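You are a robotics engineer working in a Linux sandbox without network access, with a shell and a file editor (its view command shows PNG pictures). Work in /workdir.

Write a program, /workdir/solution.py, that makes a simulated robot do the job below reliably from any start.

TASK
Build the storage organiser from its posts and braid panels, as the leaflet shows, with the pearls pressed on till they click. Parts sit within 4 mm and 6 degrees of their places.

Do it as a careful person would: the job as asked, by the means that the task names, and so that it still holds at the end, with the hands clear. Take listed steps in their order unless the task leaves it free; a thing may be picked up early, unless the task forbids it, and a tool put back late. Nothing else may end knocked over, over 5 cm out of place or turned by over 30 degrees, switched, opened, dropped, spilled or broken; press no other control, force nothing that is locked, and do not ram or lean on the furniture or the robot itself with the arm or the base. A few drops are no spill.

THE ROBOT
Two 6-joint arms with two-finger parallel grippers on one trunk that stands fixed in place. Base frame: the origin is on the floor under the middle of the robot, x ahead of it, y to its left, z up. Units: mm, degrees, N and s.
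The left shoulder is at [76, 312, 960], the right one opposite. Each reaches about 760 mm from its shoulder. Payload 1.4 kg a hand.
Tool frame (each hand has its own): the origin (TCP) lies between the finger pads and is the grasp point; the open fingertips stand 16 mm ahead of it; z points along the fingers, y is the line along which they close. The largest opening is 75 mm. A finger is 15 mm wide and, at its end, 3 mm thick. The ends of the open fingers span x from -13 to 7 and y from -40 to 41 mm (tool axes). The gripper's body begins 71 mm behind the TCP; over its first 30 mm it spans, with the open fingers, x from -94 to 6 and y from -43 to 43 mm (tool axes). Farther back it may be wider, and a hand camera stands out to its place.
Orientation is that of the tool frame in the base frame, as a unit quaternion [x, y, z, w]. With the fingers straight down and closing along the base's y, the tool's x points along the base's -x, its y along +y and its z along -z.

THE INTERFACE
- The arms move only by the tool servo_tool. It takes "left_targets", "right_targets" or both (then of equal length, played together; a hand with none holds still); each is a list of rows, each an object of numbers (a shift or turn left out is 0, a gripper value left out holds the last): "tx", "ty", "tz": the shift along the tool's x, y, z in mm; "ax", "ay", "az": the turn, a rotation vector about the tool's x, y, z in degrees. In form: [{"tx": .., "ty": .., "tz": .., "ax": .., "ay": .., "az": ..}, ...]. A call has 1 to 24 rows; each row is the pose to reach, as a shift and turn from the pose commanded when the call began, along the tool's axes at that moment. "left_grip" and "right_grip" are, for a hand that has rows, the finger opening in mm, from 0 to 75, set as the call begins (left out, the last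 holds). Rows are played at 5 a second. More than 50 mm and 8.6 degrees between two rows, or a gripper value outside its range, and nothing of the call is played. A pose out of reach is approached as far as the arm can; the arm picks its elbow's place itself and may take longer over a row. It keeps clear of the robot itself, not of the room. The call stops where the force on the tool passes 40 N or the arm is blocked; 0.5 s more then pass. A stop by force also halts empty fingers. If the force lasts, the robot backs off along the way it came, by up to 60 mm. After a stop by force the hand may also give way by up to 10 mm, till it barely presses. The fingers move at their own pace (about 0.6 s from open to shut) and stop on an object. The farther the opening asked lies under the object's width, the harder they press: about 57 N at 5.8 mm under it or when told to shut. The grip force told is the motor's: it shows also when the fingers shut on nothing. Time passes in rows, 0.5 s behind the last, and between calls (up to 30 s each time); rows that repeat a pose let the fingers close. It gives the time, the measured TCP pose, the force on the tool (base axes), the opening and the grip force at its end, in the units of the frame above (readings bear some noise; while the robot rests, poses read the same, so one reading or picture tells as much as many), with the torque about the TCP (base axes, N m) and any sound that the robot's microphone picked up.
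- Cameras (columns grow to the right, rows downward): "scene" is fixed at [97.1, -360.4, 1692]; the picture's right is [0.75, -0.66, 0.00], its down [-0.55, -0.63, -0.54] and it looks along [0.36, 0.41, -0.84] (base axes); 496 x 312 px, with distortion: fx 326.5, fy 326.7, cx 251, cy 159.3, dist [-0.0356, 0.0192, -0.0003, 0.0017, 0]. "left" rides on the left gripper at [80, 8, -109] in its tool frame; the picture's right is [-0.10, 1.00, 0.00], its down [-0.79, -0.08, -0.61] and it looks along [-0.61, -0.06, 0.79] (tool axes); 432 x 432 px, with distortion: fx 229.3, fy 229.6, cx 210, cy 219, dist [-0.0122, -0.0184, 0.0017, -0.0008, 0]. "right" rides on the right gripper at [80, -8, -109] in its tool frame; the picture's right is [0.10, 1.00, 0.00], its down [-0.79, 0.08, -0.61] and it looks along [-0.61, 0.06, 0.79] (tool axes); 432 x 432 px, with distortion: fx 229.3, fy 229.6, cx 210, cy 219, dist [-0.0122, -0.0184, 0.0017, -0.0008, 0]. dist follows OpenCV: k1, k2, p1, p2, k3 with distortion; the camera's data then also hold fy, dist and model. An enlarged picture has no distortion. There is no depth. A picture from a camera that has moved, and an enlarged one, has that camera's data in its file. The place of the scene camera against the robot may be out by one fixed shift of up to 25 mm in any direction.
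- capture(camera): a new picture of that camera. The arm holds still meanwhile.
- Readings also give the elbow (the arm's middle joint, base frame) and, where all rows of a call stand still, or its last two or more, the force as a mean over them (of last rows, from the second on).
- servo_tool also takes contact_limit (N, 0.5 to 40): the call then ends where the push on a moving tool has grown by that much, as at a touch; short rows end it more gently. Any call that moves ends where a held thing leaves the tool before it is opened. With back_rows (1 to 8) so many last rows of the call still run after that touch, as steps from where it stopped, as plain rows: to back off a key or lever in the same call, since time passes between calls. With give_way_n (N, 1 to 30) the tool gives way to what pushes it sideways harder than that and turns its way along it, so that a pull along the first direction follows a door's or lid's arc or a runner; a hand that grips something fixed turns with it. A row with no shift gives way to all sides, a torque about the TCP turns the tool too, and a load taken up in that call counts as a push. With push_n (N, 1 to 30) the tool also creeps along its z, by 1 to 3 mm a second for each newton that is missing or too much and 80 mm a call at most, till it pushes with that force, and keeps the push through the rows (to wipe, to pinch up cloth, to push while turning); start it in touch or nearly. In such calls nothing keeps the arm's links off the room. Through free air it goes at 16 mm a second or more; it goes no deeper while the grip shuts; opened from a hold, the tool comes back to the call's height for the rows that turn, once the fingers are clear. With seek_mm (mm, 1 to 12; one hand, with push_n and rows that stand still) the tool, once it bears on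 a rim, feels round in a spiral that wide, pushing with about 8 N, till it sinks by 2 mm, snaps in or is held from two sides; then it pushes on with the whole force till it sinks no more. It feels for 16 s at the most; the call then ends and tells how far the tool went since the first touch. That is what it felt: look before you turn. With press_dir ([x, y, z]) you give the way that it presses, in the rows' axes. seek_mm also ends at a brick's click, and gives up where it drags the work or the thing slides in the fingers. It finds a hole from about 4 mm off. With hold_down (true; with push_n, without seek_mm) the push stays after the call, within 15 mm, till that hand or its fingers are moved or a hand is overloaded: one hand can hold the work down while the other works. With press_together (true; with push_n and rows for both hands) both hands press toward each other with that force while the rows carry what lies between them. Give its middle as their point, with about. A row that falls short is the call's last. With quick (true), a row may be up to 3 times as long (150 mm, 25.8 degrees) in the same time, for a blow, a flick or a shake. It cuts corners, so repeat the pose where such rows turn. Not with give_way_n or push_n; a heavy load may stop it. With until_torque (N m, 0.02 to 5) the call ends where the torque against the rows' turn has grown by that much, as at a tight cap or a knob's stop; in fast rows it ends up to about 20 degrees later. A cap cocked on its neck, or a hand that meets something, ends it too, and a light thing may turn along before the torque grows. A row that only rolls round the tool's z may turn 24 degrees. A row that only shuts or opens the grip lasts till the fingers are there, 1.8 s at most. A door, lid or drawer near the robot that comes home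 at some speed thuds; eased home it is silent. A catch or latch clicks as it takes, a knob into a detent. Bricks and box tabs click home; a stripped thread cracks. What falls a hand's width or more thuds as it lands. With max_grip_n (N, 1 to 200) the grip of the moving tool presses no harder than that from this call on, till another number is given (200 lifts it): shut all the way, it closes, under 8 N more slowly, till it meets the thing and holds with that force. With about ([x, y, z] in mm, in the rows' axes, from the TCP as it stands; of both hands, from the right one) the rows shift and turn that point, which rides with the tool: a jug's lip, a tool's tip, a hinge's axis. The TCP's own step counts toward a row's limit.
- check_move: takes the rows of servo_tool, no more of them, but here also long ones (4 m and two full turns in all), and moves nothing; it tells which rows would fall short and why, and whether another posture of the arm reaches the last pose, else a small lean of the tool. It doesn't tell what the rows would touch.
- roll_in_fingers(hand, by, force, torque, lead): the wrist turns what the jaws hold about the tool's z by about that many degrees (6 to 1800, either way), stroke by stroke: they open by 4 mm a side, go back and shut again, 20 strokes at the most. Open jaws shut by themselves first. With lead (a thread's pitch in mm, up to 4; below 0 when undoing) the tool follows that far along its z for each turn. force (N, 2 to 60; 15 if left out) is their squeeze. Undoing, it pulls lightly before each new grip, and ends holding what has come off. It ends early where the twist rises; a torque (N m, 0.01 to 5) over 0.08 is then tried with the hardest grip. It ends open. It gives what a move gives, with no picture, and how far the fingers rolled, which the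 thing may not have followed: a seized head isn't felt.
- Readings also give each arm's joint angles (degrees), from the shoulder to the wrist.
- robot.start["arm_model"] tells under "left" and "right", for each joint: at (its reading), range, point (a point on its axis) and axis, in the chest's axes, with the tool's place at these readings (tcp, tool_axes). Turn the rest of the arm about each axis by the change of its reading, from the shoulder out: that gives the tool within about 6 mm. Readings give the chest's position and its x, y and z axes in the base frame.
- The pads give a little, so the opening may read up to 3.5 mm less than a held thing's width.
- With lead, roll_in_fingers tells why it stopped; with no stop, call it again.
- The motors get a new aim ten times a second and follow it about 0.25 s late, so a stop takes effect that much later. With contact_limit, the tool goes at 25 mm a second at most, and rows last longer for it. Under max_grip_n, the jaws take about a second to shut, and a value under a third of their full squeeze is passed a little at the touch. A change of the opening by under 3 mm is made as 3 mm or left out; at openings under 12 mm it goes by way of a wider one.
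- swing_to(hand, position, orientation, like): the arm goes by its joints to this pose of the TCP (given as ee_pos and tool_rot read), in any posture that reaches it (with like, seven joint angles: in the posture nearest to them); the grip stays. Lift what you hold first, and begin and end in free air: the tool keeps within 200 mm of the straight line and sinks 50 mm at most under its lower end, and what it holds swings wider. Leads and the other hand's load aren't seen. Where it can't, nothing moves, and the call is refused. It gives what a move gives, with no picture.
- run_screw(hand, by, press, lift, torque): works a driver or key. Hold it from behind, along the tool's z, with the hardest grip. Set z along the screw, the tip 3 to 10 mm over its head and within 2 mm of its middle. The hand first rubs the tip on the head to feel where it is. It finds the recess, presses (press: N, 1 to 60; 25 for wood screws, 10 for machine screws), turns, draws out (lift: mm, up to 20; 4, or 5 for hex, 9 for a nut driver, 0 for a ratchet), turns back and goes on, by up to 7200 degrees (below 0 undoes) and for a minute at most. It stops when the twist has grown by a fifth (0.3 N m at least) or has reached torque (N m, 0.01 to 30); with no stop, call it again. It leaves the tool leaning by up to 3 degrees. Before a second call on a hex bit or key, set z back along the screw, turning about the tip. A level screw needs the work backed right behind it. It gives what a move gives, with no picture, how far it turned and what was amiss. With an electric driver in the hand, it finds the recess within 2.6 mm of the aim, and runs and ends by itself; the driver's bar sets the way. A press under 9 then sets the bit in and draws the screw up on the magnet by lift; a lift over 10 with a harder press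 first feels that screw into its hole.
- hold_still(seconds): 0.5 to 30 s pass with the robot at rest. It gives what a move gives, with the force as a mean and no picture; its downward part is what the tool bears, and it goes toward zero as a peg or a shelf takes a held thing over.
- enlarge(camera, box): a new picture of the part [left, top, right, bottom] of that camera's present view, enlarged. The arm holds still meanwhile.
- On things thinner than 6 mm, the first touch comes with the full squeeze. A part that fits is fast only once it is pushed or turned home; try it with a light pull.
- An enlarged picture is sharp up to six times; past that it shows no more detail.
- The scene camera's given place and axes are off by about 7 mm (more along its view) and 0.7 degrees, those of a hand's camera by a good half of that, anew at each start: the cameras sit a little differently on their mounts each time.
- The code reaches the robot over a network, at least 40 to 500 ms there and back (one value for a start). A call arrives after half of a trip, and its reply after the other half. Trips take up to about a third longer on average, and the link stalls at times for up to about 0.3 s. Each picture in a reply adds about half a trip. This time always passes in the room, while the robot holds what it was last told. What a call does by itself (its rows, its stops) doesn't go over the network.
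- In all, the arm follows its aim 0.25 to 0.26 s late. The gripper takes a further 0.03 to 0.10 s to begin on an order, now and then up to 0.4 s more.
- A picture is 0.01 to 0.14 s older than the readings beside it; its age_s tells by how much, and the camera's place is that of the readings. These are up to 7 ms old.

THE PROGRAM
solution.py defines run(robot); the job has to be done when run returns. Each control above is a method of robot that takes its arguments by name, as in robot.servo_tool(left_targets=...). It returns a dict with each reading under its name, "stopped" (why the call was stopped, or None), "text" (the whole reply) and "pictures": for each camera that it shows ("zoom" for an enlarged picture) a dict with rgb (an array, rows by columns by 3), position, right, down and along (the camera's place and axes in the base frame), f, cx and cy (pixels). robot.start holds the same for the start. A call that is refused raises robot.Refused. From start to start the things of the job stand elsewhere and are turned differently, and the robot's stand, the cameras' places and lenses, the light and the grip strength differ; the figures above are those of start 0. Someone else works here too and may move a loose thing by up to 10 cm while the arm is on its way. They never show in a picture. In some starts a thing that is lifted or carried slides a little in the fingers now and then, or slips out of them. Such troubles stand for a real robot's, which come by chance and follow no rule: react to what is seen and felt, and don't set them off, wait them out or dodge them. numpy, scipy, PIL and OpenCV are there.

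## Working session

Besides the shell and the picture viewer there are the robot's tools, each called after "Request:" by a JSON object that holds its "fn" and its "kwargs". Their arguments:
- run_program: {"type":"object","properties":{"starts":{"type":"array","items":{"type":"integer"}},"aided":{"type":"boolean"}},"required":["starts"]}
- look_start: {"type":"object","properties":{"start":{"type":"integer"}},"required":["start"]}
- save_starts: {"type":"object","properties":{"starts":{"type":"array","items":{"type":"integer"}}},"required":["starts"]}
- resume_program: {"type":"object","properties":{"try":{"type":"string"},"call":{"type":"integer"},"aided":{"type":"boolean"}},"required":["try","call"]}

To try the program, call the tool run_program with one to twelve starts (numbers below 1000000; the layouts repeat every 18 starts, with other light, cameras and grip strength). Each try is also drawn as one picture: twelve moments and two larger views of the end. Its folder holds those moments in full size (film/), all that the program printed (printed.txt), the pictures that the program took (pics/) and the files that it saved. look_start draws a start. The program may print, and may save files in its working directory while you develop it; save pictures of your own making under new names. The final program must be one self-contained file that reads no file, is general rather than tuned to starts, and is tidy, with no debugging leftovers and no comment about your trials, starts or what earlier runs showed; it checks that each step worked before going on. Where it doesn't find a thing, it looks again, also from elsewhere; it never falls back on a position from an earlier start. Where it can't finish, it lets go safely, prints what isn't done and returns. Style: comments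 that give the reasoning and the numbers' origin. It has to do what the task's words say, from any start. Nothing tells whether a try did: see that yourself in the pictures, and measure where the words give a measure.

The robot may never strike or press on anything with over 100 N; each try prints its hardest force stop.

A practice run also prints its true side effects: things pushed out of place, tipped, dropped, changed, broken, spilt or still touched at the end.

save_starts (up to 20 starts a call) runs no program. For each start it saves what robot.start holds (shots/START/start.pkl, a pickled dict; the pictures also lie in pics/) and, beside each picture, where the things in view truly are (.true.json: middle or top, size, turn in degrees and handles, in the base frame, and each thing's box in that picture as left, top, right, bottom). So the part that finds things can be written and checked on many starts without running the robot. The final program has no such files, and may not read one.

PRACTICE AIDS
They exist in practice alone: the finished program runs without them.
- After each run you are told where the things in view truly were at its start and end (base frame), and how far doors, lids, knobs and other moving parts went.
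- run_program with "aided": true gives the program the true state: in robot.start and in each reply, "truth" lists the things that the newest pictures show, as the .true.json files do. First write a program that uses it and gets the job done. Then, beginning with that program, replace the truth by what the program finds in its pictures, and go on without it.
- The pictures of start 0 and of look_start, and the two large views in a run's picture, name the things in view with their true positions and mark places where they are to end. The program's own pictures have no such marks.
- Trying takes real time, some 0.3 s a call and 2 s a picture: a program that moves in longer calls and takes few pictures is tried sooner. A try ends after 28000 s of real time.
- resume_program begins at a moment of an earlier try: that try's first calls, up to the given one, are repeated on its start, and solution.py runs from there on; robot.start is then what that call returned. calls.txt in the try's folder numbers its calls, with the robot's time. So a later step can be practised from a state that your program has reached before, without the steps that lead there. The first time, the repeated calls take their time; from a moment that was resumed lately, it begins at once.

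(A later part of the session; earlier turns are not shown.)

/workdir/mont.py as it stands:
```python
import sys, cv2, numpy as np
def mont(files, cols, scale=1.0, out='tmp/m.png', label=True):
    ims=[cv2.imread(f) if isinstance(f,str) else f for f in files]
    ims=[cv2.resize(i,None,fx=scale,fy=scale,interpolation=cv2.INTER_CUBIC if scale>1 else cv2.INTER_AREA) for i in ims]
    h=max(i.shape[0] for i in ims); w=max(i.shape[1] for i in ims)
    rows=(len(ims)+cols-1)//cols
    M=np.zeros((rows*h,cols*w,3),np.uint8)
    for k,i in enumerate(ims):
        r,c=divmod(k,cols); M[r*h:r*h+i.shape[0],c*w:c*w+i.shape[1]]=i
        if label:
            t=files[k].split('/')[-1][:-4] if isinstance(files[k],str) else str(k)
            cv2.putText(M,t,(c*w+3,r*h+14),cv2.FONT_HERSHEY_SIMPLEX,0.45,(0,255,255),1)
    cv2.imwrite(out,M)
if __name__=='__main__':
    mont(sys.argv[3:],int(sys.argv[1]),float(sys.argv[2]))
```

View /workdir/tmp/m.png

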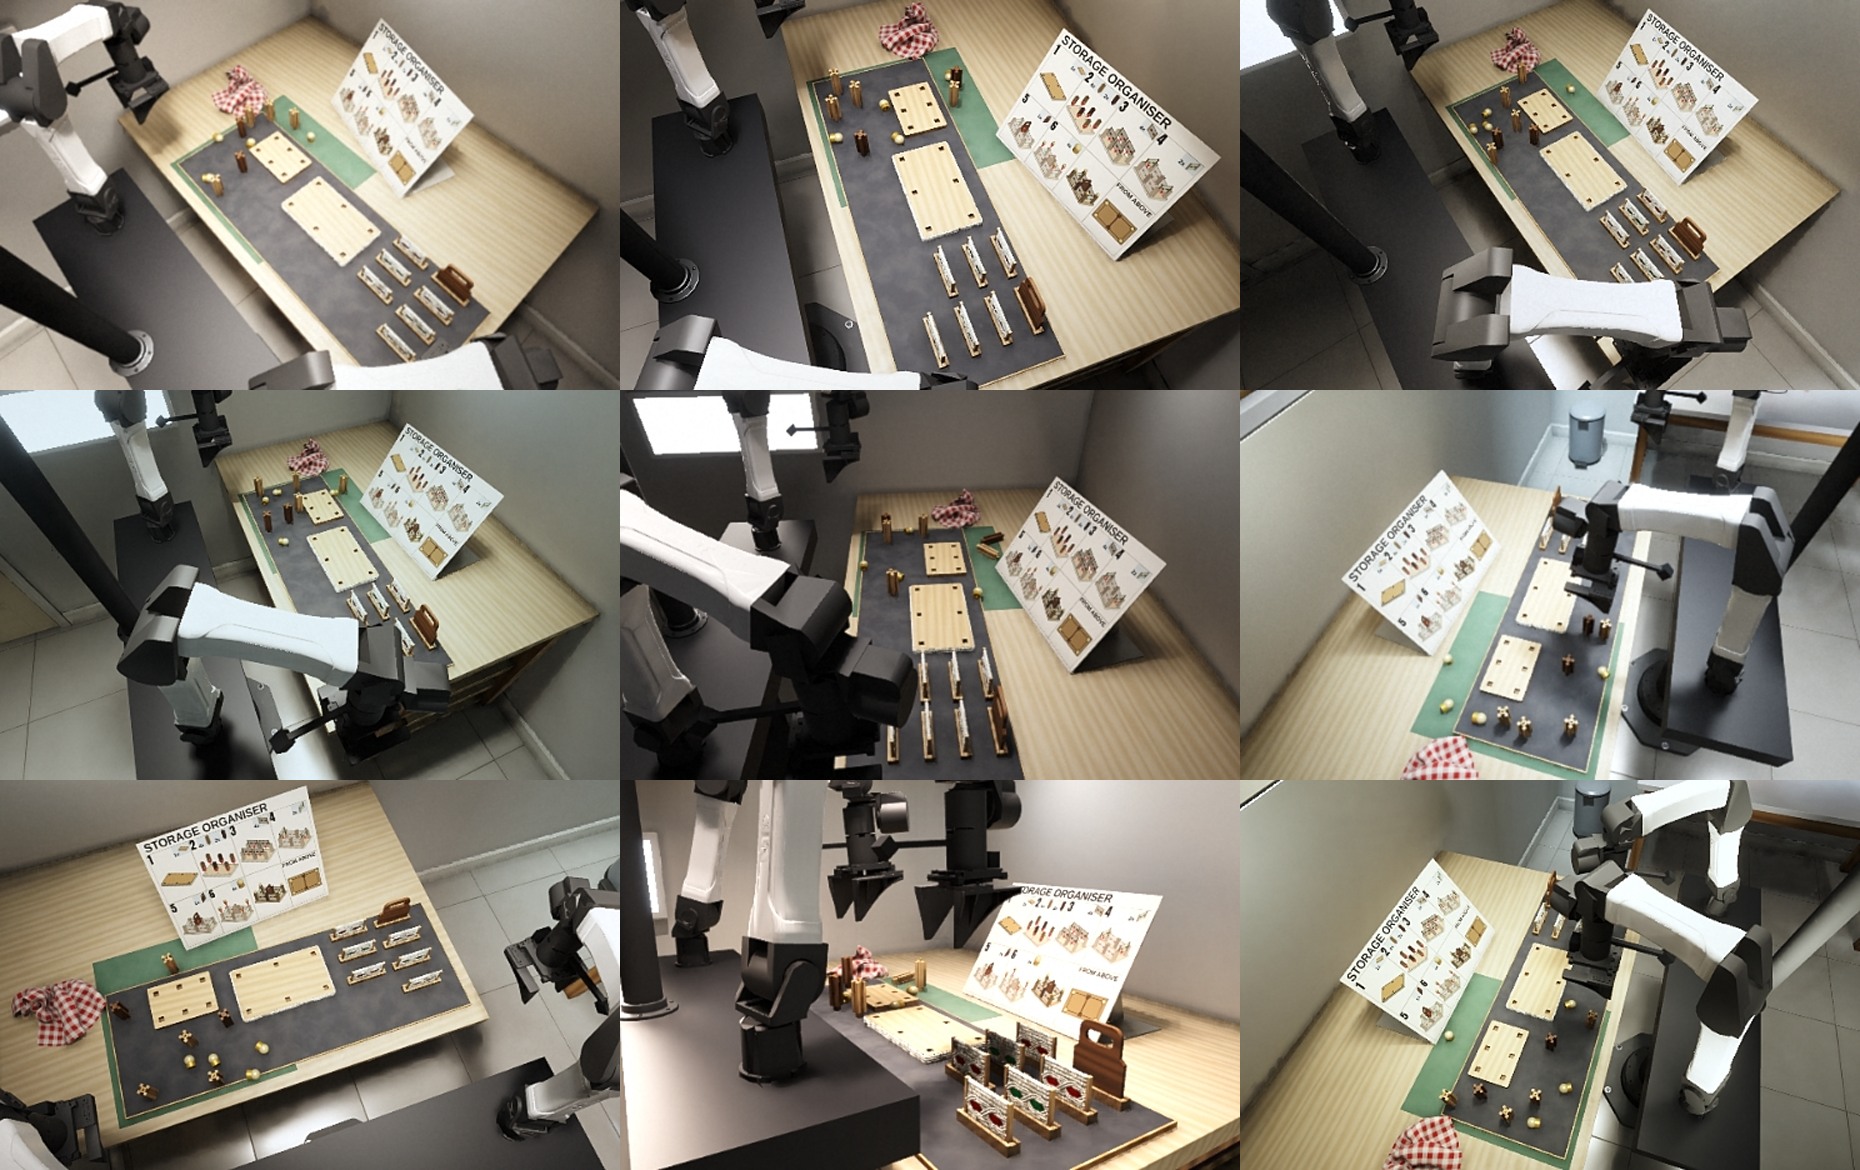

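View /workdir/tmp/m2.png

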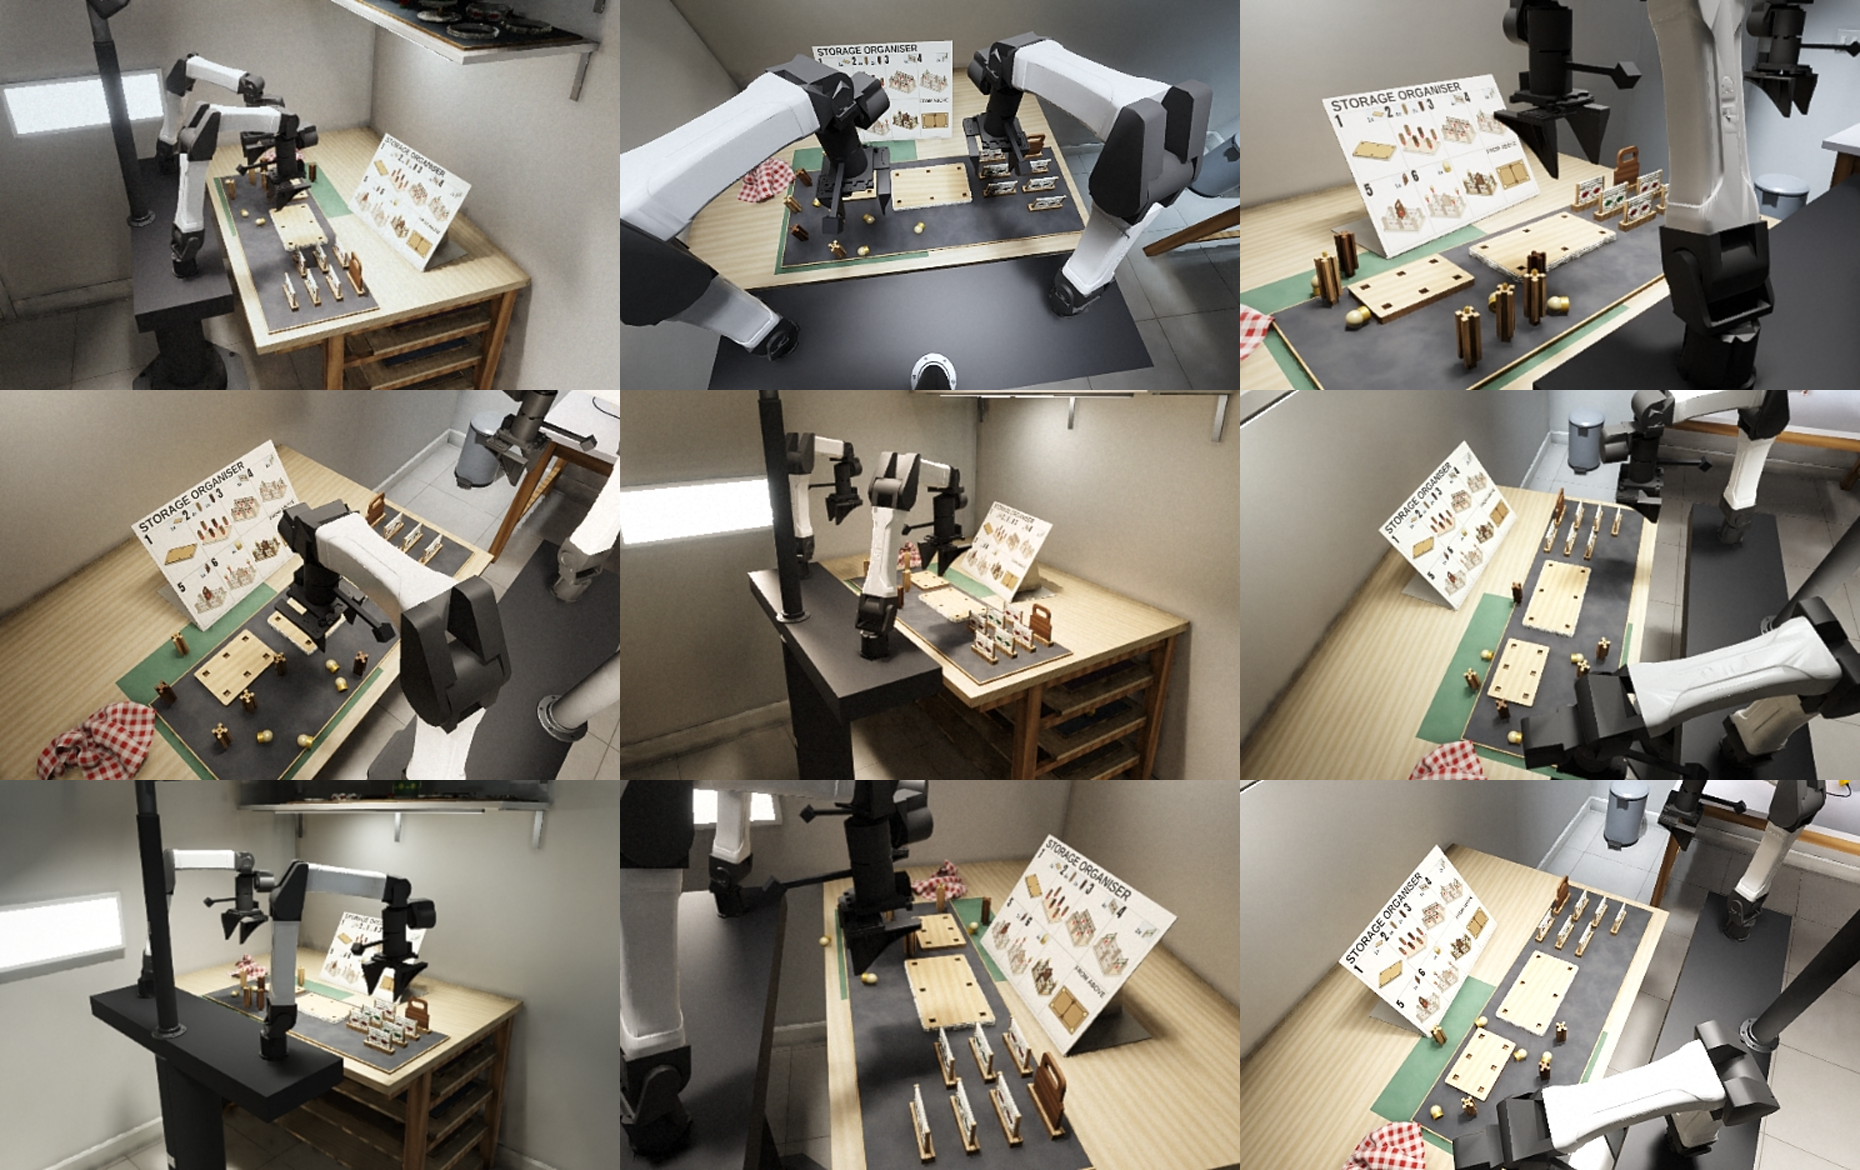

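```bash
cd /workdir
python3 - <<'E'
import pickle, numpy as np
np.set_printoptions(precision=2,suppress=True,linewidth=200)
for i in range(18):
    s=pickle.load(open(f'shots/{i}/start.pkl','rb'))
    print(i,s['chest position'],s['left_ee_pos'],s['right_ee_pos'],s['left_joint angles'],s['arm_model']['left']['point'][0], s['left_width'])
    p=s['pictures']
    from scipy.spatial.transform import Rotation as R
    for h in ['left','right']:
        Rt=R.from_quat(s[h+'_tool_rot']).as_matrix(); c=p[h]
        print('    ',h,c['rgb'].shape,c['f'],c['fy'],c['cx'],c['cy'],c['dist'],Rt.T@(np.array(c['position'])-s[h+'_ee_pos']),Rt.T@np.array(c['along']),Rt.T@np.array(c['right']))
    c=p['scene']; print('     scene',c['rgb'].shape,c['f'],c['position'],c['model'])
E
```

```text
0 [-0.0, -0.1, 959.9] [254.2, 467.9, 970.5] [265.2, -452.1, 970.9] [-35.2, 4.4, 0.0, 102.2, 73.5, 90.2, -34.6] [60.0, 300.0, -40.9] 75.0
     left (432, 432, 3) 229.3 229.6 210.0 219.0 [-0.01 -0.02  0.   -0.    0.  ] [  80.28    8.26 -109.36] [-0.61 -0.06  0.79] [-0.1  1.   0. ]
     right (432, 432, 3) 229.3 229.6 210.0 219.0 [-0.01 -0.02  0.   -0.    0.  ] [  80.33   -7.38 -110.02] [-0.61  0.06  0.79] [0.1 1.  0. ]
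     scene (312, 496, 3) 326.5 [  97.1 -360.4 1692. ] radial
1 [0.0, 0.1, 959.9] [230.1, 492.5, 1000.4] [282.4, -423.6, 968.9] [-41.8, 3.5, 0.0, 96.4, 80.0, 90.4, -41.2] [60.0, 300.0, -40.9] 75.0
     left (432, 432, 3) 229.3 229.6 210.0 219.0 [-0.01 -0.02  0.   -0.    0.  ] [  80.37    7.56 -109.14] [-0.61 -0.06  0.79] [-0.1  1.  -0. ]
     right (432, 432, 3) 229.3 229.6 210.0 219.0 [-0.01 -0.02  0.   -0.    0.  ] [  80.57   -7.8  -109.8 ] [-0.61  0.06  0.79] [ 0.1  1.  -0. ]
     scene (312, 496, 3) 383.0 [ 283.3 -479.4 1690.5] radial
2 [0.1, -0.0, 959.9] [262.0, 457.1, 970.4] [256.1, -464.5, 971.1] [-32.4, 4.9, 0.0, 101.8, 73.8, 90.4, -31.9] [60.0, 300.0, -40.9] 74.9
     left (432, 432, 3) 229.3 229.6 210.0 219.0 [-0.01 -0.02  0.   -0.    0.  ] [  80.56    7.76 -109.53] [-0.61 -0.06  0.79] [-0.1  1.   0. ]
     right (432, 432, 3) 229.3 229.6 210.0 219.0 [-0.01 -0.02  0.   -0.    0.  ] [  80.15   -7.48 -109.88] [-0.61  0.06  0.79] [ 0.1  1.  -0. ]
     scene (312, 496, 3) 296.4 [ 113.1 -461.7 1639.1] radial
3 [-0.1, -0.0, 959.9] [237.6, 485.3, 969.2] [278.7, -432.9, 970.1] [-39.7, 3.7, 0.0, 103.3, 73.0, 90.4, -39.2] [60.0, 300.0, -40.9] 75.1
     left (432, 432, 3) 229.3 229.6 210.0 219.0 [-0.01 -0.02  0.   -0.    0.  ] [  80.2     8.1  -109.18] [-0.61 -0.06  0.79] [-0.1  1.   0. ]
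     right (432, 432, 3) 229.3 229.6 210.0 219.0 [-0.01 -0.02  0.   -0.    0.  ] [  79.8    -8.2  -109.88] [-0.61  0.06  0.79] [ 0.1  1.  -0. ]
     scene (312, 496, 3) 284.0 [ 198.1 -565.3 1586.2] radial
4 [0.1, 0.1, 960.0] [212.6, 508.2, 971.0] [292.3, -405.4, 969.1] [-46.5, 3.6, 0.0, 103.1, 73.8, 90.4, -45.9] [60.0, 300.0, -40.9] 74.9
     left (432, 432, 3) 229.3 229.6 210.0 219.0 [-0.01 -0.02  0.   -0.    0.  ] [  79.74    7.63 -109.51] [-0.61 -0.06  0.79] [-0.09  1.    0.  ]
     right (432, 432, 3) 229.3 229.6 210.0 219.0 [-0.01 -0.02  0.   -0.    0.  ] [  79.87   -8.   -109.91] [-0.61  0.06  0.79] [ 0.1  1.  -0. ]
     scene (312, 496, 3) 347.3 [ 440.3 -701.4 1471.1] radial
5 [-0.2, -0.1, 960.1] [330.1, 220.9, 970.8] [284.5, -426.1, 992.6] [14.4, 10.9, 0.0, 94.6, 74.1, 90.4, 13.9] [60.0, 300.0, -40.9] 75.0
     left (432, 432, 3) 229.3 229.6 210.0 219.0 [-0.01 -0.02  0.   -0.    0.  ] [  79.99    7.71 -109.6 ] [-0.61 -0.06  0.79] [-0.1  1.   0. ]
     right (432, 432, 3) 229.3 229.6 210.0 219.0 [-0.01 -0.02  0.   -0.    0.  ] [  80.27   -8.16 -110.04] [-0.61  0.06  0.79] [0.1 1.  0. ]
     scene (312, 496, 3) 298.7 [ 316.6  687.3 1626. ] radial
6 [0.0, 0.1, 960.2] [242.0, 482.4, 1013.0] [274.0, -435.8, 968.9] [-38.8, 4.3, 0.0, 92.6, 83.0, 90.4, -38.2] [60.0, 300.0, -40.9] 75.1
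     left (432, 432, 3) 229.3 229.6 210.0 219.0 [-0.01 -0.02  0.   -0.    0.  ] [  79.98    8.2  -109.54] [-0.61 -0.06  0.79] [-0.1  1.   0. ]
     right (432, 432, 3) 229.3 229.6 210.0 219.0 [-0.01 -0.02  0.   -0.    0.  ] [  79.84   -7.83 -110.11] [-0.61  0.06  0.79] [0.1 1.  0. ]
     scene (312, 496, 3) 355.1 [ 137.8  129.7 1805.5] radial
7 [-0.1, -0.2, 960.0] [320.9, 100.3, 971.1] [326.7, -222.6, 971.1] [33.5, 20.0, 0.0, 82.9, 76.6, 90.5, 32.8] [60.0, 300.0, -40.9] 75.0
     left (432, 432, 3) 229.3 229.6 210.0 219.0 [-0.01 -0.02  0.   -0.    0.  ] [  80.49    8.26 -109.44] [-0.61 -0.06  0.79] [-0.1  1.   0. ]
     right (432, 432, 3) 229.3 229.6 210.0 219.0 [-0.01 -0.02  0.   -0.    0.  ] [  79.99   -7.84 -109.85] [-0.61  0.06  0.79] [ 0.1  1.  -0. ]
     scene (312, 496, 3) 405.6 [ -67.8 -791.7 1087.2] radial
8 [0.1, -0.1, 960.1] [299.3, 148.3, 1016.9] [322.7, -92.3, 971.7] [28.0, 10.9, 0.0, 84.2, 84.4, 89.6, 27.5] [60.0, 300.0, -40.9] 75.1
     left (432, 432, 3) 229.3 229.6 210.0 219.0 [-0.01 -0.02  0.   -0.    0.  ] [  79.72    7.97 -109.47] [-0.61 -0.06  0.79] [-0.1  1.   0. ]
     right (432, 432, 3) 229.3 229.6 210.0 219.0 [-0.01 -0.02  0.   -0.    0.  ] [  80.08   -8.04 -109.52] [-0.61  0.06  0.79] [ 0.1  1.  -0. ]
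     scene (312, 496, 3) 274.7 [ 313.9  556.  1631. ] radial
9 [-0.1, 0.0, 960.0] [323.6, 90.6, 971.1] [338.2, -204.7, 971.1] [34.5, 21.8, 0.0, 80.4, 77.3, 90.4, 33.8] [60.0, 300.0, -40.9] 75.0
     left (432, 432, 3) 229.3 229.6 210.0 219.0 [-0.01 -0.02  0.   -0.    0.  ] [  80.31    8.05 -109.29] [-0.61 -0.06  0.79] [-0.1  1.   0. ]
     right (432, 432, 3) 229.3 229.6 210.0 219.0 [-0.01 -0.02  0.   -0.    0.  ] [  79.95   -7.7  -109.91] [-0.61  0.06  0.79] [0.1 1.  0. ]
     scene (312, 496, 3) 405.6 [   56.4 -1409.8  1740. ] radial
10 [-0.0, 0.2, 960.1] [256.8, 95.1, 1012.8] [348.0, -186.2, 971.4] [40.4, 9.7, 0.0, 86.5, 83.4, 89.9, 39.9] [60.0, 300.0, -40.9] 74.9
     left (432, 432, 3) 229.3 229.6 210.0 219.0 [-0.01 -0.02  0.   -0.    0.  ] [  79.83    7.6  -109.47] [-0.61 -0.06  0.79] [-0.1  1.  -0. ]
     right (432, 432, 3) 229.3 229.6 210.0 219.0 [-0.01 -0.02  0.   -0.    0.  ] [  79.83   -7.74 -110.02] [-0.61  0.06  0.79] [0.1 1.  0. ]
     scene (312, 496, 3) 210.4 [  34.7   -9.6 1459.1] radial
11 [-0.0, 0.0, 959.9] [344.4, 193.6, 971.4] [287.5, -413.9, 970.8] [17.8, 15.7, 0.0, 88.6, 75.3, 89.6, 17.2] [60.0, 300.0, -40.9] 75.0
     left (432, 432, 3) 229.3 229.6 210.0 219.0 [-0.01 -0.02  0.   -0.    0.  ] [  80.05    8.16 -109.65] [-0.61 -0.06  0.79] [-0.1  1.   0. ]
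     right (432, 432, 3) 229.3 229.6 210.0 219.0 [-0.01 -0.02  0.   -0.    0.  ] [  79.75   -7.55 -109.99] [-0.61  0.06  0.79] [ 0.1  1.  -0. ]
     scene (312, 496, 3) 405.6 [-103.3  694.7 1178.3] radial
12 [-0.0, 0.0, 960.1] [346.5, 192.6, 971.0] [279.9, -429.4, 999.9] [18.2, 16.2, 0.0, 88.0, 75.4, 90.3, 17.7] [60.0, 300.0, -40.9] 75.0
     left (432, 432, 3) 229.3 229.6 210.0 219.0 [-0.01 -0.02  0.   -0.    0.  ] [  80.69    7.59 -109.42] [-0.61 -0.06  0.79] [-0.1  1.   0. ]
     right (432, 432, 3) 229.3 229.6 210.0 219.0 [-0.01 -0.02  0.   -0.    0.  ] [  80.22   -7.44 -110.23] [-0.61  0.06  0.79] [0.1 1.  0. ]
     scene (312, 496, 3) 324.8 [ 108.   509.2 1604.2] radial
13 [0.2, 0.0, 959.9] [248.7, 472.8, 995.9] [312.9, -121.0, 971.3] [-36.5, 4.1, 0.0, 96.8, 79.3, 90.4, -35.8] [60.0, 300.0, -40.9] 75.1
     left (432, 432, 3) 229.3 229.6 210.0 219.0 [-0.01 -0.02  0.   -0.    0.  ] [  80.59    7.9  -109.43] [-0.61 -0.06  0.79] [-0.1  1.  -0. ]
     right (432, 432, 3) 229.3 229.6 210.0 219.0 [-0.01 -0.02  0.   -0.    0.  ] [  79.95   -7.52 -110.2 ] [-0.61  0.06  0.79] [ 0.1  1.  -0. ]
     scene (312, 496, 3) 405.6 [ -361.9 -1259.8  1421.5] radial
14 [-0.0, -0.2, 959.9] [288.3, 417.7, 970.3] [287.8, -169.9, 1014.9] [-23.3, 5.6, 0.0, 101.0, 73.6, 90.3, -22.7] [60.0, 300.0, -40.9] 75.1
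     left (432, 432, 3) 229.3 229.6 210.0 219.0 [-0.01 -0.02  0.   -0.    0.  ] [  80.19    7.44 -109.29] [-0.61 -0.06  0.79] [-0.1  1.   0. ]
     right (432, 432, 3) 229.3 229.6 210.0 219.0 [-0.01 -0.02  0.   -0.    0.  ] [  80.33   -7.68 -109.79] [-0.61  0.06  0.79] [0.1 1.  0. ]
     scene (312, 496, 3) 294.6 [ 336.7  557.3 1607. ] radial
15 [-0.0, -0.1, 960.1] [299.6, 152.3, 1028.2] [263.4, -461.3, 1005.6] [27.8, 11.1, 0.0, 81.3, 87.2, 90.4, 27.2] [60.0, 300.0, -40.9] 74.9
     left (432, 432, 3) 229.3 229.6 210.0 219.0 [-0.01 -0.02  0.   -0.    0.  ] [  80.4     8.13 -109.08] [-0.61 -0.06  0.79] [-0.1  1.   0. ]
     right (432, 432, 3) 229.3 229.6 210.0 219.0 [-0.01 -0.02  0.   -0.    0.  ] [  79.95   -8.16 -110.3 ] [-0.61  0.06  0.79] [0.1 1.  0. ]
     scene (312, 496, 3) 405.6 [ -642.6 -1142.7  1415.2] radial
16 [-0.2, 0.1, 959.8] [346.6, 193.3, 971.2] [315.5, -115.4, 971.1] [18.1, 16.1, 0.0, 88.1, 75.4, 90.3, 17.6] [60.0, 300.0, -40.9] 74.9
     left (432, 432, 3) 229.3 229.6 210.0 219.0 [-0.01 -0.02  0.   -0.    0.  ] [  79.87    7.69 -109.57] [-0.61 -0.06  0.79] [-0.1  1.   0. ]
     right (432, 432, 3) 229.3 229.6 210.0 219.0 [-0.01 -0.02  0.   -0.    0.  ] [  80.37   -7.95 -110.21] [-0.61  0.06  0.79] [ 0.1  1.  -0. ]
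     scene (312, 496, 3) 366.5 [ 313.  -713.3 1337.8] radial
17 [-0.1, 0.0, 959.9] [244.5, 476.8, 969.7] [271.5, -441.7, 1000.4] [-37.5, 4.0, 0.0, 102.9, 73.4, 90.5, -37.0] [60.0, 300.0, -40.9] 75.0
     left (432, 432, 3) 229.3 229.6 210.0 219.0 [-0.01 -0.02  0.   -0.    0.  ] [  80.34    7.68 -109.67] [-0.61 -0.06  0.79] [-0.1  1.   0. ]
     right (432, 432, 3) 229.3 229.6 210.0 219.0 [-0.01 -0.02  0.   -0.    0.  ] [  80.19   -7.76 -109.98] [-0.61  0.06  0.79] [ 0.1  1.  -0. ]
     scene (312, 496, 3) 311.1 [ 212.2  562.8 1667.6] radial
```

```bash
cd /workdir; cat > kin0.py <<'E'
import numpy as np, pickle
from scipy.spatial.transform import Rotation as Rot
def rv(v): return Rot.from_rotvec(v).as_matrix()
IDX=[0,1,3,4,5,6]
class Kin:
    def __init__(s,start,hand):
        m=start['arm_model'][hand]; c=np.array([0,0,960.])
        s.q0=np.array(m['at'])[IDX]; s.lim=np.array(m['range'])[IDX]
        s.pt=np.array(m['point'])[IDX]+c; s.ax=np.array(m['axis'])[IDX]; s.ax/=np.linalg.norm(s.ax,axis=1)[:,None]
        s.p0=np.array(m['tcp'])+c; s.R0=Rot.from_matrix(np.array(m['tool_axes']).T).as_matrix()
    def fk(s,q,full=False):
        R=np.eye(3); t=np.zeros(3); A=[];P=[]
        for i in range(6):
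            A.append(R@s.ax[i]); P.append(R@s.pt[i]+t)
            Ri=rv(s.ax[i]*np.radians(q[i]-s.q0[i]))
            t=t+R@(s.pt[i]-Ri@s.pt[i]); R=R@Ri
        if full: return R@s.p0+t,R@s.R0,np.array(A),np.array(P)
        return R@s.p0+t,R@s.R0
    def ik(s,p,R,q=None,margin=0):
        if q is None:
            az=np.degrees(np.arctan2(p[1]-s.pt[0][1],p[0]-s.pt[0][0]))*s.ax[0][2]
            q=np.array([az,40,80,40,90,0.])
        q=q.copy()
        for it in range(60):
            pp,RR,A,P=s.fk(q,True)
            e=np.r_[p-pp,200*Rot.from_matrix(R@RR.T).as_rotvec()]
            if np.abs(e).max()<0.05: return q,0
            J=np.vstack([np.cross(A,pp-P).T,200*A.T])
            dq=np.degrees(np.linalg.solve(J.T@J+25*np.eye(6),J.T@e))
            dq*=min(1,20/np.abs(dq).max())
            q=np.clip(q+dq,s.lim[:,0]+margin,s.lim[:,1]-margin)
        return q,np.abs(e).max()
DOWN=np.diag([-1.,1,-1])
def toolR(yaw,tilt,side=0):
    return rv(np.radians([0,0,yaw]))@rv(np.radians([0,-tilt,0]))@rv(np.radians([side,0,0]))@DOWN
if __name__=='__main__':
    np.set_printoptions(precision=1,suppress=True,linewidth=200)
    s=pickle.load(open('shots/0/start.pkl','rb'))
    K={h:Kin(s,h) for h in ['left','right']}
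    print(K['left'].fk(np.array([0,0,90,0,90,0.]),True))
    print(K['right'].fk(np.array([0,0,90,0,90,0.]),True))
    for h,p in [('left',(598,2,830)),('left',(598,-98,830)),('left',(502,-98,830)),('left',(598,98,830)),('left',(502,98,830)),('left',(352,-148,830)),('left',(448,-148,830)),('left',(448,48,830)),('right',(598,198,830)),('right',(598,150,830)),('right',(550,198,830)),('right',(630,-110,800)),('right',(630,-335,840)),('right',(285,-385,800)),('left',(699,406,810)),('left',(698,459,751)),('left',(246,226,810)),('left',(300,300,761)),('left',(450,300,761))]:
        print(h,p)
        for yaw in (-135,-90,-45,0,45,90,135):
            ok=[t for t in range(-60,95,5) if K[h].ik(np.array(p,float),toolR(yaw,t),margin=3)[1]<0.1]
            print('    yaw',yaw,(ok[0],ok[-1],len(ok)) if ok else None,end='')
        print()
E
python3 kin0.py
```

```text
(array([ 565.3,  300. , 1240.1]), array([[-0., -0.,  1.],
       [ 0.,  1.,  0.],
       [-1.,  0., -0.]]), array([[ 0.,  0., -1.],
       [-0.,  1.,  0.],
       [-0.,  1., -0.],
       [-0.,  1., -0.],
       [ 0.,  0.,  1.],
       [-1., -0.,  0.]]), array([[  60. ,  300. ,  919.1],
       [  80. ,  300. ,  960. ],
       [  80. ,  300. , 1224. ],
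       [ 325. ,  300. , 1284. ],
       [ 399. ,  300.1, 1323.5],
       [ 434.3,  300.1, 1284. ]]))
(array([ 565.3, -300. , 1240. ]), array([[-0., -0.,  1.],
       [ 0.,  1.,  0.],
       [-1.,  0., -0.]]), array([[ 0.,  0.,  1.],
       [-0.,  1.,  0.],
       [-0.,  1., -0.],
       [-0.,  1., -0.],
       [-0., -0., -1.],
       [ 1., -0., -0.]]), array([[  60. , -300. ,  919.1],
       [  80. , -300. ,  960. ],
       [  80. , -300. , 1224. ],
       [ 325. , -299.9, 1283.9],
       [ 399. , -300. , 1323.4],
       [ 434.3, -300. , 1283.9]]))
left (598, 2, 830)
    yaw -135 None    yaw -90 (60, 90, 7)    yaw -45 (35, 90, 12)    yaw 0 (35, 90, 12)    yaw 45 None    yaw 90 (-55, -50, 2)    yaw 135 None
left (598, -98, 830)
    yaw -135 None    yaw -90 (75, 90, 4)    yaw -45 (50, 90, 9)    yaw 0 (55, 90, 8)    yaw 45 None    yaw 90 None    yaw 135 None
left (502, -98, 830)
    yaw -135 None    yaw -90 (40, 90, 11)    yaw -45 (30, 90, 13)    yaw 0 (35, 90, 12)    yaw 45 None    yaw 90 None    yaw 135 None
left (598, 98, 830)
    yaw -135 (-60, -25, 7)    yaw -90 (55, 85, 7)    yaw -45 (25, 90, 14)    yaw 0 (25, 90, 14)    yaw 45 (45, 90, 10)    yaw 90 (-60, -40, 4)    yaw 135 None
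left (502, 98, 830)
    yaw -135 (-60, 20, 17)    yaw -90 (-5, 85, 19)    yaw -45 (5, 80, 16)    yaw 0 (5, 85, 17)    yaw 45 (-10, 85, 20)    yaw 90 (-60, 10, 15)    yaw 135 None
left (352, -148, 830)
    yaw -135 (30, 65, 8)    yaw -90 (15, 90, 16)    yaw -45 (15, 85, 15)    yaw 0 (20, 90, 15)    yaw 45 (-50, -10, 6)    yaw 90 None    yaw 135 None
left (448, -148, 830)
    yaw -135 None    yaw -90 (35, 90, 12)    yaw -45 (30, 90, 13)    yaw 0 (40, 90, 11)    yaw 45 None    yaw 90 None    yaw 135 None
left (448, 48, 830)
    yaw -135 (-60, 35, 20)    yaw -90 (-10, 90, 21)    yaw -45 (0, 80, 17)    yaw 0 (-5, 85, 19)    yaw 45 (-30, 75, 22)    yaw 90 (-60, -15, 10)    yaw 135 None
right (598, 198, 830)
    yaw -135 None    yaw -90 None    yaw -45 None    yaw 0 None    yaw 45 (65, 90, 6)    yaw 90 None    yaw 135 None
right (598, 150, 830)
    yaw -135 None    yaw -90 None    yaw -45 None    yaw 0 (70, 90, 5)    yaw 45 (55, 90, 8)    yaw 90 None    yaw 135 None
right (550, 198, 830)
    yaw -135 None    yaw -90 None    yaw -45 None    yaw 0 (80, 90, 3)    yaw 45 (55, 90, 8)    yaw 90 (75, 90, 4)    yaw 135 None
right (630, -110, 800)
    yaw -135 None    yaw -90 None    yaw -45 (55, 90, 8)    yaw 0 (30, 90, 13)    yaw 45 (30, 90, 13)    yaw 90 (85, 85, 1)    yaw 135 (-60, -45, 2)
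right (630, -335, 840)
    yaw -135 None    yaw -90 None    yaw -45 (30, 90, 13)    yaw 0 (25, 90, 14)    yaw 45 (30, 90, 13)    yaw 90 None    yaw 135 None
right (285, -385, 800)
    yaw -135 (-60, 10, 15)    yaw -90 (-60, 60, 25)    yaw -45 (-50, 45, 20)    yaw 0 (-45, 45, 19)    yaw 45 (-60, 65, 26)    yaw 90 (-60, 15, 16)    yaw 135 None
left (699, 406, 810)
    yaw -135 None    yaw -90 None    yaw -45 (65, 90, 6)    yaw 0 (40, 90, 11)    yaw 45 (50, 90, 9)    yaw 90 None    yaw 135 None
left (698, 459, 751)
    yaw -135 None    yaw -90 None    yaw -45 (85, 85, 1)    yaw 0 (45, 90, 10)    yaw 45 (50, 90, 9)    yaw 90 None    yaw 135 None
left (246, 226, 810)
    yaw -135 (-60, 15, 16)    yaw -90 (-60, 55, 24)    yaw -45 (-55, 40, 20)    yaw 0 (-55, 35, 19)    yaw 45 (-60, 55, 24)    yaw 90 (-60, 15, 16)    yaw 135 None
left (300, 300, 761)
    yaw -135 (-60, -20, 9)    yaw -90 (-60, 40, 21)    yaw -45 (-60, 85, 30)    yaw 0 (-50, 40, 19)    yaw 45 (-60, 85, 30)    yaw 90 (-60, 40, 21)    yaw 135 (-60, -20, 9)
left (450, 300, 761)
    yaw -135 None    yaw -90 (-60, 50, 23)    yaw -45 (-30, 80, 23)    yaw 0 (-20, 65, 18)    yaw 45 (-30, 80, 23)    yaw 90 (-60, 50, 23)    yaw 135 None
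```

```bash
cd /workdir; cat > solution.py <<'E'
import numpy as np, pickle, time
from scipy.spatial.transform import Rotation as Rot
def rv(v): return Rot.from_rotvec(v).as_matrix()
DOWN=np.diag([-1.,1,-1])
def toolR(yaw,tilt,side=0):
    return rv(np.radians([0,0,yaw]))@rv(np.radians([0,-tilt,0]))@rv(np.radians([side,0,0]))@DOWN
def run(robot):
    def show(r):
        print(r['text']); print('KEYS',[k for k in r], list(r.get('pictures',{})), time.time()%1000); print()
    def sw(h,p,R):
        r=robot.swing_to(hand=h,position=list(map(float,p)),orientation=Rot.from_matrix(R).as_quat().tolist()); show(r); return r
    sw('left',(440,60,900),toolR(-15,5))
    show(robot.capture(camera='left'))
    show(robot.enlarge(camera='left',box=[108,50,324,266]))
    show(robot.servo_tool(left_targets=[{'tx':10.}]))
    show(robot.check_move(left_targets=[{'tx':-400.}]))
    show(robot.hold_still(seconds=0.5))
    sw('left',(440,290,870),toolR(0,10))
    show(robot.capture(camera='left'))
    show(robot.enlarge(camera='left',box=[108,50,324,266]))
    sw('left',(520,350,880),toolR(0,15))
    show(robot.capture(camera='left'))
    show(robot.enlarge(camera='left',box=[108,50,324,266]))
    sw('left',(400,300,950),toolR(0,5))
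    sw('right',(400,-335,850),toolR(0,30))
    show(robot.capture(camera='right'))
    show(robot.enlarge(camera='right',box=[108,50,324,266]))
    show(robot.servo_tool(right_targets=[{'tx':0.}]*3,right_grip=0))
    show(robot.capture(camera='right'))
E
```

```text
(no output)
```

Request:
{"fn": "run_program", "kwargs": {"starts": [0], "aided": true}}

```text
start 0: the program ran to its end; ended at 13 s after 18 calls; force stops 0; side effects: none; picture: runs/003_start0/film.png
truly, at the start (base frame, mm): organiser base middle [500.0, 0.0, 757.0], turned -90.0 degrees; corner post middle [550.0, 411.0, 792.0], turned 36.0 degrees; corner post middle [649.0, 318.0, 783.0], turned -102.0 degrees; dark post middle [426.0, 285.0, 788.0], turned -13.0 degrees; dark post middle [504.0, 392.0, 788.0], turned -25.0 degrees; corner post middle [331.0, 265.0, 792.0], turned 146.0 degrees; corner post middle [611.0, 387.0, 792.0], turned 40.0 degrees; braid panel middle [580.0, -210.0, 780.0], turned -90.0 degrees; braid panel middle [515.0, -335.0, 780.0], turned -90.0 degrees; braid panel middle [450.0, -210.0, 780.0], turned -90.0 degrees; braid panel middle [385.0, -335.0, 780.0], turned -90.0 degrees; braid panel middle [450.0, -335.0, 780.0], turned -90.0 degrees; braid panel middle [515.0, -210.0, 780.0], turned -90.0 degrees; handle divider middle [580.0, -335.0, 803.0], turned -90.0 degrees; pearl finial middle [441.0, 429.0, 761.0], turned 15.0 degrees; pearl finial middle [501.0, 348.0, 761.0], turned 123.0 degrees
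truly, at the end (base frame, mm): organiser base middle [500.0, 0.0, 757.0], turned -90.0 degrees; corner post middle [550.0, 411.0, 792.0], turned 36.0 degrees; corner post middle [649.0, 318.0, 783.0], turned -102.0 degrees; dark post middle [426.0, 285.0, 788.0], turned -13.0 degrees; dark post middle [504.0, 392.0, 788.0], turned -25.0 degrees; corner post middle [331.0, 265.0, 792.0], turned 146.0 degrees; corner post middle [611.0, 387.0, 792.0], turned 40.0 degrees; braid panel middle [580.0, -210.0, 780.0], turned -90.0 degrees; braid panel middle [515.0, -335.0, 780.0], turned -90.0 degrees; braid panel middle [450.0, -210.0, 780.0], turned -90.0 degrees; braid panel middle [385.0, -335.0, 780.0], turned -90.0 degrees; braid panel middle [450.0, -335.0, 780.0], turned -90.0 degrees; braid panel middle [515.0, -210.0, 780.0], turned -90.0 degrees; handle divider middle [580.0, -335.0, 803.0], turned -90.0 degrees; pearl finial middle [441.0, 429.0, 761.0], turned 15.0 degrees; pearl finial middle [501.0, 348.0, 761.0], turned 123.0 degrees
-0.1, 20.4, 0.0, 86.8, 67.5, 89.4, -0.6]
left_elbow: [172.0, 299.9, 1207.0]
right_ee_pos: [386.1, -336.3, 847.0]
right_tool_rot: [-0.012, 0.973, -0.002, 0.229]
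right_ft_force: [-0.7, 0.6, 1.4]
right_torque: [-0.08, 0.08, 0.0]
right_width: 75.0
right_gripper_force: 0.2
right_joint angles: [-6.9, 6.7, 0.0, 130.9, 16.0, 86.9, -7.5]
right_elbow: [110.8, -306.0, 1222.0]
chest position: [-0.0, -0.1, 959.9]
chest axes: [[1.0, 0.0, 0.0], [0.0, 1.0, 0.0], [0.0, 0.0, 1.0]]
KEYS ['stopped', 'text', 't', 'left_ee_pos', 'left_tool_rot', 'left_ft_force', 'left_torque', 'left_width', 'left_gripper_force', 'left_joint angles', 'left_elbow', 'right_ee_pos', 'right_tool_rot', 'right_ft_force', 'right_torque', 'right_width', 'right_gripper_force', 'right_joint angles', 'right_elbow', 'chest position', 'chest axes', 'truth', 'pictures'] [] 247.70170998573303

taken
KEYS ['stopped', 'text', 'taken', 'truth', 'pictures'] ['right'] 248.64576530456543

1.95 times; it has an f, cx and cy of its own
KEYS ['stopped', 'text', '1.95 times; it has an f, cx and cy of its own', 'truth', 'pictures'] ['zoom'] 249.4999144077301

t: 13.0
left_ee_pos: [402.1, 299.3, 948.7]
left_tool_rot: [0.005, 0.999, -0.005, 0.045]
left_ft_force: [3.0, 0.4, -0.1]
left_mean force: [3.09, 0.12, 0.48]
left_torque: [-0.03, -0.01, -0.04]
left_width: 75.0
left_gripper_force: 0.0
left_joint angles: [-0.1, 20.4, 0.0, 86.8, 67.5, 89.4, -0.6]
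left_elbow: [172.0, 299.9, 1207.0]
right_ee_pos: [398.9, -335.9, 850.1]
right_tool_rot: [-0.004, 0.967, -0.003, 0.256]
right_ft_force: [-1.6, -0.4, 2.3]
right_mean force: [-0.39, 0.06, 1.79]
right_torque: [-0.05, 0.06, 0.04]
right_width: 0.0
right_gripper_force: 39.9
right_joint angles: [-6.7, 6.8, 0.0, 131.1, 12.5, 86.9, -6.3]
right_elbow: [110.8, -306.0, 1222.0]
right joints allow a turn about the tool's z of: [130.0, -110.0]
chest position: [-0.0, -0.1, 959.9]
chest axes: [[1.0, 0.0, 0.0], [0.0, 1.0, 0.0], [0.0, 0.0, 1.0]]
KEYS ['stopped', 'text', 't', 'left_ee_pos', 'left_tool_rot', 'left_ft_force', 'left_mean force', 'left_torque', 'left_width', 'left_gripper_force', 'left_joint angles', 'left_elbow', 'right_ee_pos', 'right_tool_rot', 'right_ft_force', 'right_mean force', 'right_torque', 'right_width', 'right_gripper_force', 'right_joint angles', 'right_elbow', "right joints allow a turn about the tool's z of", 'chest position', 'chest axes', 'truth', 'pictures'] [] 250.581928730011

taken
KEYS ['stopped', 'text', 'taken', 'truth', 'pictures'] ['right'] 251.38668513298035
```

```bash
cd /workdir; grep -v "elbow\|chest\|KEYS\|right_\|^$" runs/003_start0/printed.txt | head -70; grep KEYS runs/003_start0/printed.txt | awk '{print $NF}' | tr '\n' ' '; ls runs/003_start0/pics; python3 mont.py 3 1.4 runs/003_start0/pics/00[1-9]*.png
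```

```text
t: 1.6
left_ee_pos: [442.0, 59.3, 901.6]
left_tool_rot: [0.143, 0.988, -0.013, 0.048]
left_ft_force: [-5.2, 3.6, -1.3]
left_torque: [0.01, -0.02, -0.04]
left_width: 75.0
left_gripper_force: 0.0
left_joint angles: [31.1, 48.6, 0.0, 52.8, 72.9, 90.8, 14.6]
taken
1.95 times; it has an f, cx and cy of its own
t: 3.1
left_ee_pos: [428.4, 63.5, 897.5]
left_tool_rot: [0.135, 0.99, -0.005, 0.034]
left_ft_force: [5.7, -3.1, 1.0]
left_torque: [0.0, 0.02, -0.01]
left_width: 75.0
left_gripper_force: 0.1
left_joint angles: [31.5, 46.5, 0.0, 57.6, 72.1, 90.9, 16.0]
left joints allow a turn about the tool's z of: [140.0, -100.0]
left hand would fall short: row 1 (row 1: joint 4 at its end (1 is at the shoulder); short by 360.0 mm and 0.0 degrees; no clear posture reaches the last pose from here)
t: 4.5
left_ee_pos: [429.1, 63.0, 897.1]
left_tool_rot: [0.134, 0.99, -0.007, 0.036]
left_ft_force: [6.9, -3.4, 0.5]
left_mean force: [5.5, -3.14, 0.45]
left_torque: [0.0, 0.09, -0.02]
left_width: 75.0
left_gripper_force: 0.2
left_joint angles: [31.5, 46.4, 0.0, 57.8, 71.7, 91.0, 16.0]
t: 5.9
left_ee_pos: [433.1, 289.5, 869.1]
left_tool_rot: [-0.01, 0.997, 0.004, 0.071]
left_ft_force: [3.7, 0.5, -0.1]
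left_torque: [0.01, 0.04, 0.04]
left_width: 75.0
left_gripper_force: 0.1
left_joint angles: [1.7, 27.9, 0.0, 94.3, 49.6, 90.8, 2.7]
taken
1.95 times; it has an f, cx and cy of its own
t: 7.7
left_ee_pos: [524.3, 351.2, 881.6]
left_tool_rot: [-0.008, 0.99, 0.005, 0.142]
left_ft_force: [-3.7, -0.9, -0.5]
left_torque: [0.04, -0.02, 0.04]
left_width: 75.0
left_gripper_force: 0.1
left_joint angles: [-6.2, 40.7, 0.0, 71.2, 51.8, 89.0, -5.2]
taken
1.95 times; it has an f, cx and cy of its own
t: 9.4
left_ee_pos: [406.3, 299.1, 948.4]
left_tool_rot: [0.008, 0.999, -0.007, 0.053]
left_ft_force: [2.4, 1.4, 0.1]
left_torque: [0.03, -0.06, -0.05]
left_width: 75.0
left_gripper_force: 0.1
left_joint angles: [-0.1, 20.6, 0.0, 86.6, 66.7, 89.2, -0.9]
t: 10.7
left_ee_pos: [402.2, 299.5, 948.7]
left_tool_rot: [0.004, 0.999, -0.005, 0.045]
left_ft_force: [4.0, 0.9, -0.4]
left_torque: [-0.03, -0.05, -0.05]
left_width: 75.0
left_gripper_force: 0.0
left_joint angles: [-0.1, 20.4, 0.0, 86.8, 67.5, 89.4, -0.6]
taken
1.95 times; it has an f, cx and cy of its own
t: 13.0
left_ee_pos: [402.1, 299.3, 948.7]
left_tool_rot: [0.005, 0.999, -0.005, 0.045]
236.07300305366516 237.13570928573608 237.8287868499756 238.58456468582153 238.92210030555725 239.6602439880371 240.67088913917542 241.92813229560852 242.66305232048035 244.1279318332672 245.11760568618774 245.83648562431335 246.6928527355194 247.70170998573303 248.64576530456543 249.4999144077301 250.581928730011 251.38668513298035 000_left.json
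000_left.png
000_right.json
000_right.png
000_scene.json
000_scene.png
002_left.json
002_left.png
003_zoom.json
003_zoom.png
009_left.json
009_left.png
010_zoom.json
010_zoom.png
012_left.json
012_left.png
013_zoom.json
013_zoom.png
016_right.json
016_right.png
018_zoom.json
018_zoom.png
020_right.json
020_right.png
```

View /workdir/tmp/m.png

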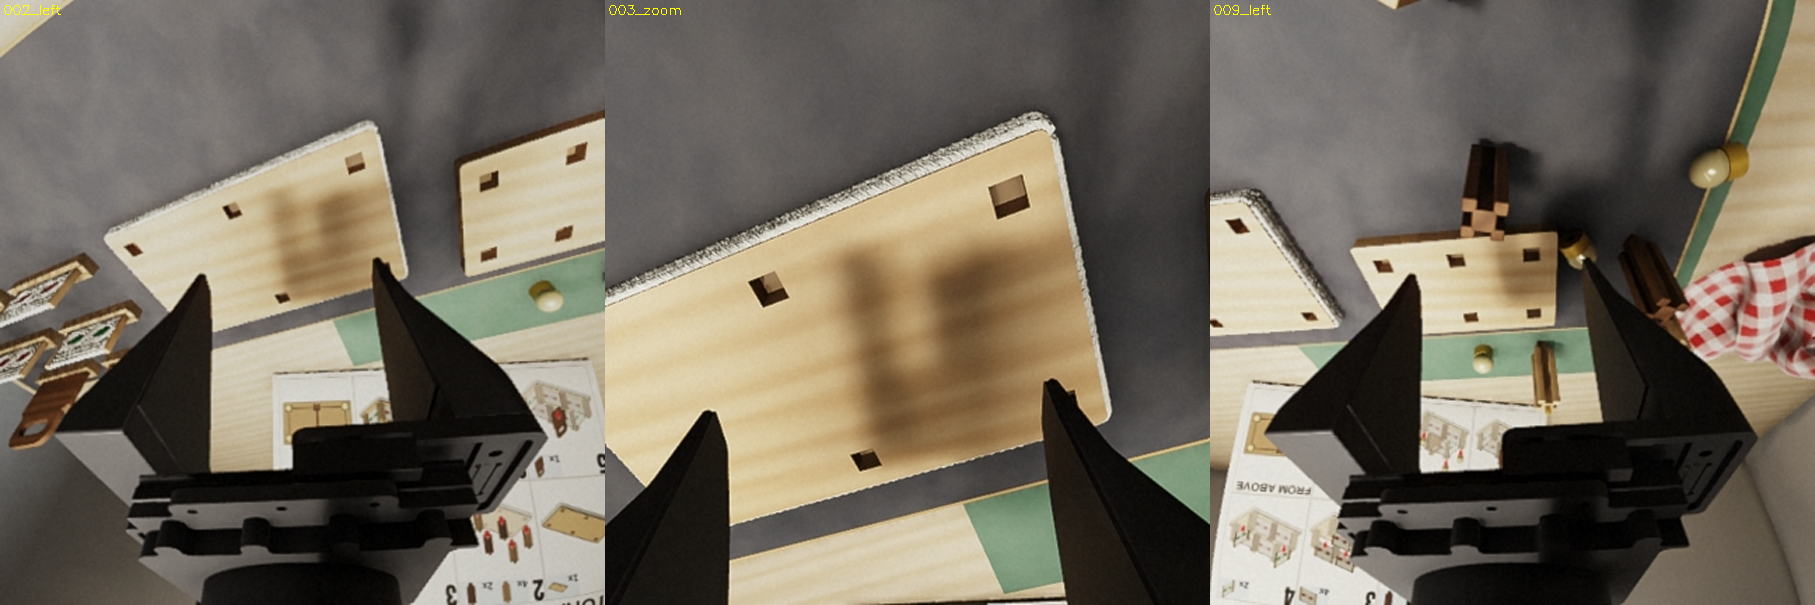

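```bash
cd /workdir; cat > mont.py <<'E'
import sys, cv2, numpy as np
def mont(files, cols, scale=1.0, out='tmp/m.png', label=True, flip=False, gamma=1.0, names=None):
    ims=[cv2.imread(f) if isinstance(f,str) else f for f in files]
    if flip: ims=[i[::-1,::-1] for i in ims]
    if gamma!=1: ims=[(255*(i/255.)**gamma).astype(np.uint8) for i in ims]
    ims=[cv2.resize(i,None,fx=scale,fy=scale,interpolation=cv2.INTER_CUBIC if scale>1 else cv2.INTER_AREA) for i in ims]
    h=max(i.shape[0] for i in ims); w=max(i.shape[1] for i in ims)
    rows=(len(ims)+cols-1)//cols
    M=np.zeros((rows*h,cols*w,3),np.uint8)
    for k,i in enumerate(ims):
        r,c=divmod(k,cols); M[r*h:r*h+i.shape[0],c*w:c*w+i.shape[1]]=i
        if label:
            t=names[k] if names else files[k].split('/')[-1][:-4] if isinstance(files[k],str) else str(k)
            cv2.putText(M,t,(c*w+3,r*h+14),cv2.FONT_HERSHEY_SIMPLEX,0.45,(0,255,255),1)
    cv2.imwrite(out,M)
if __name__=='__main__':
    mont(sys.argv[3:],int(sys.argv[1]),float(sys.argv[2]),flip=True,gamma=0.75)
E
python3 mont.py 3 1.2 runs/003_start0/pics/0{10,12,13,16,18,20}*.png
```

```text
(no output)
```

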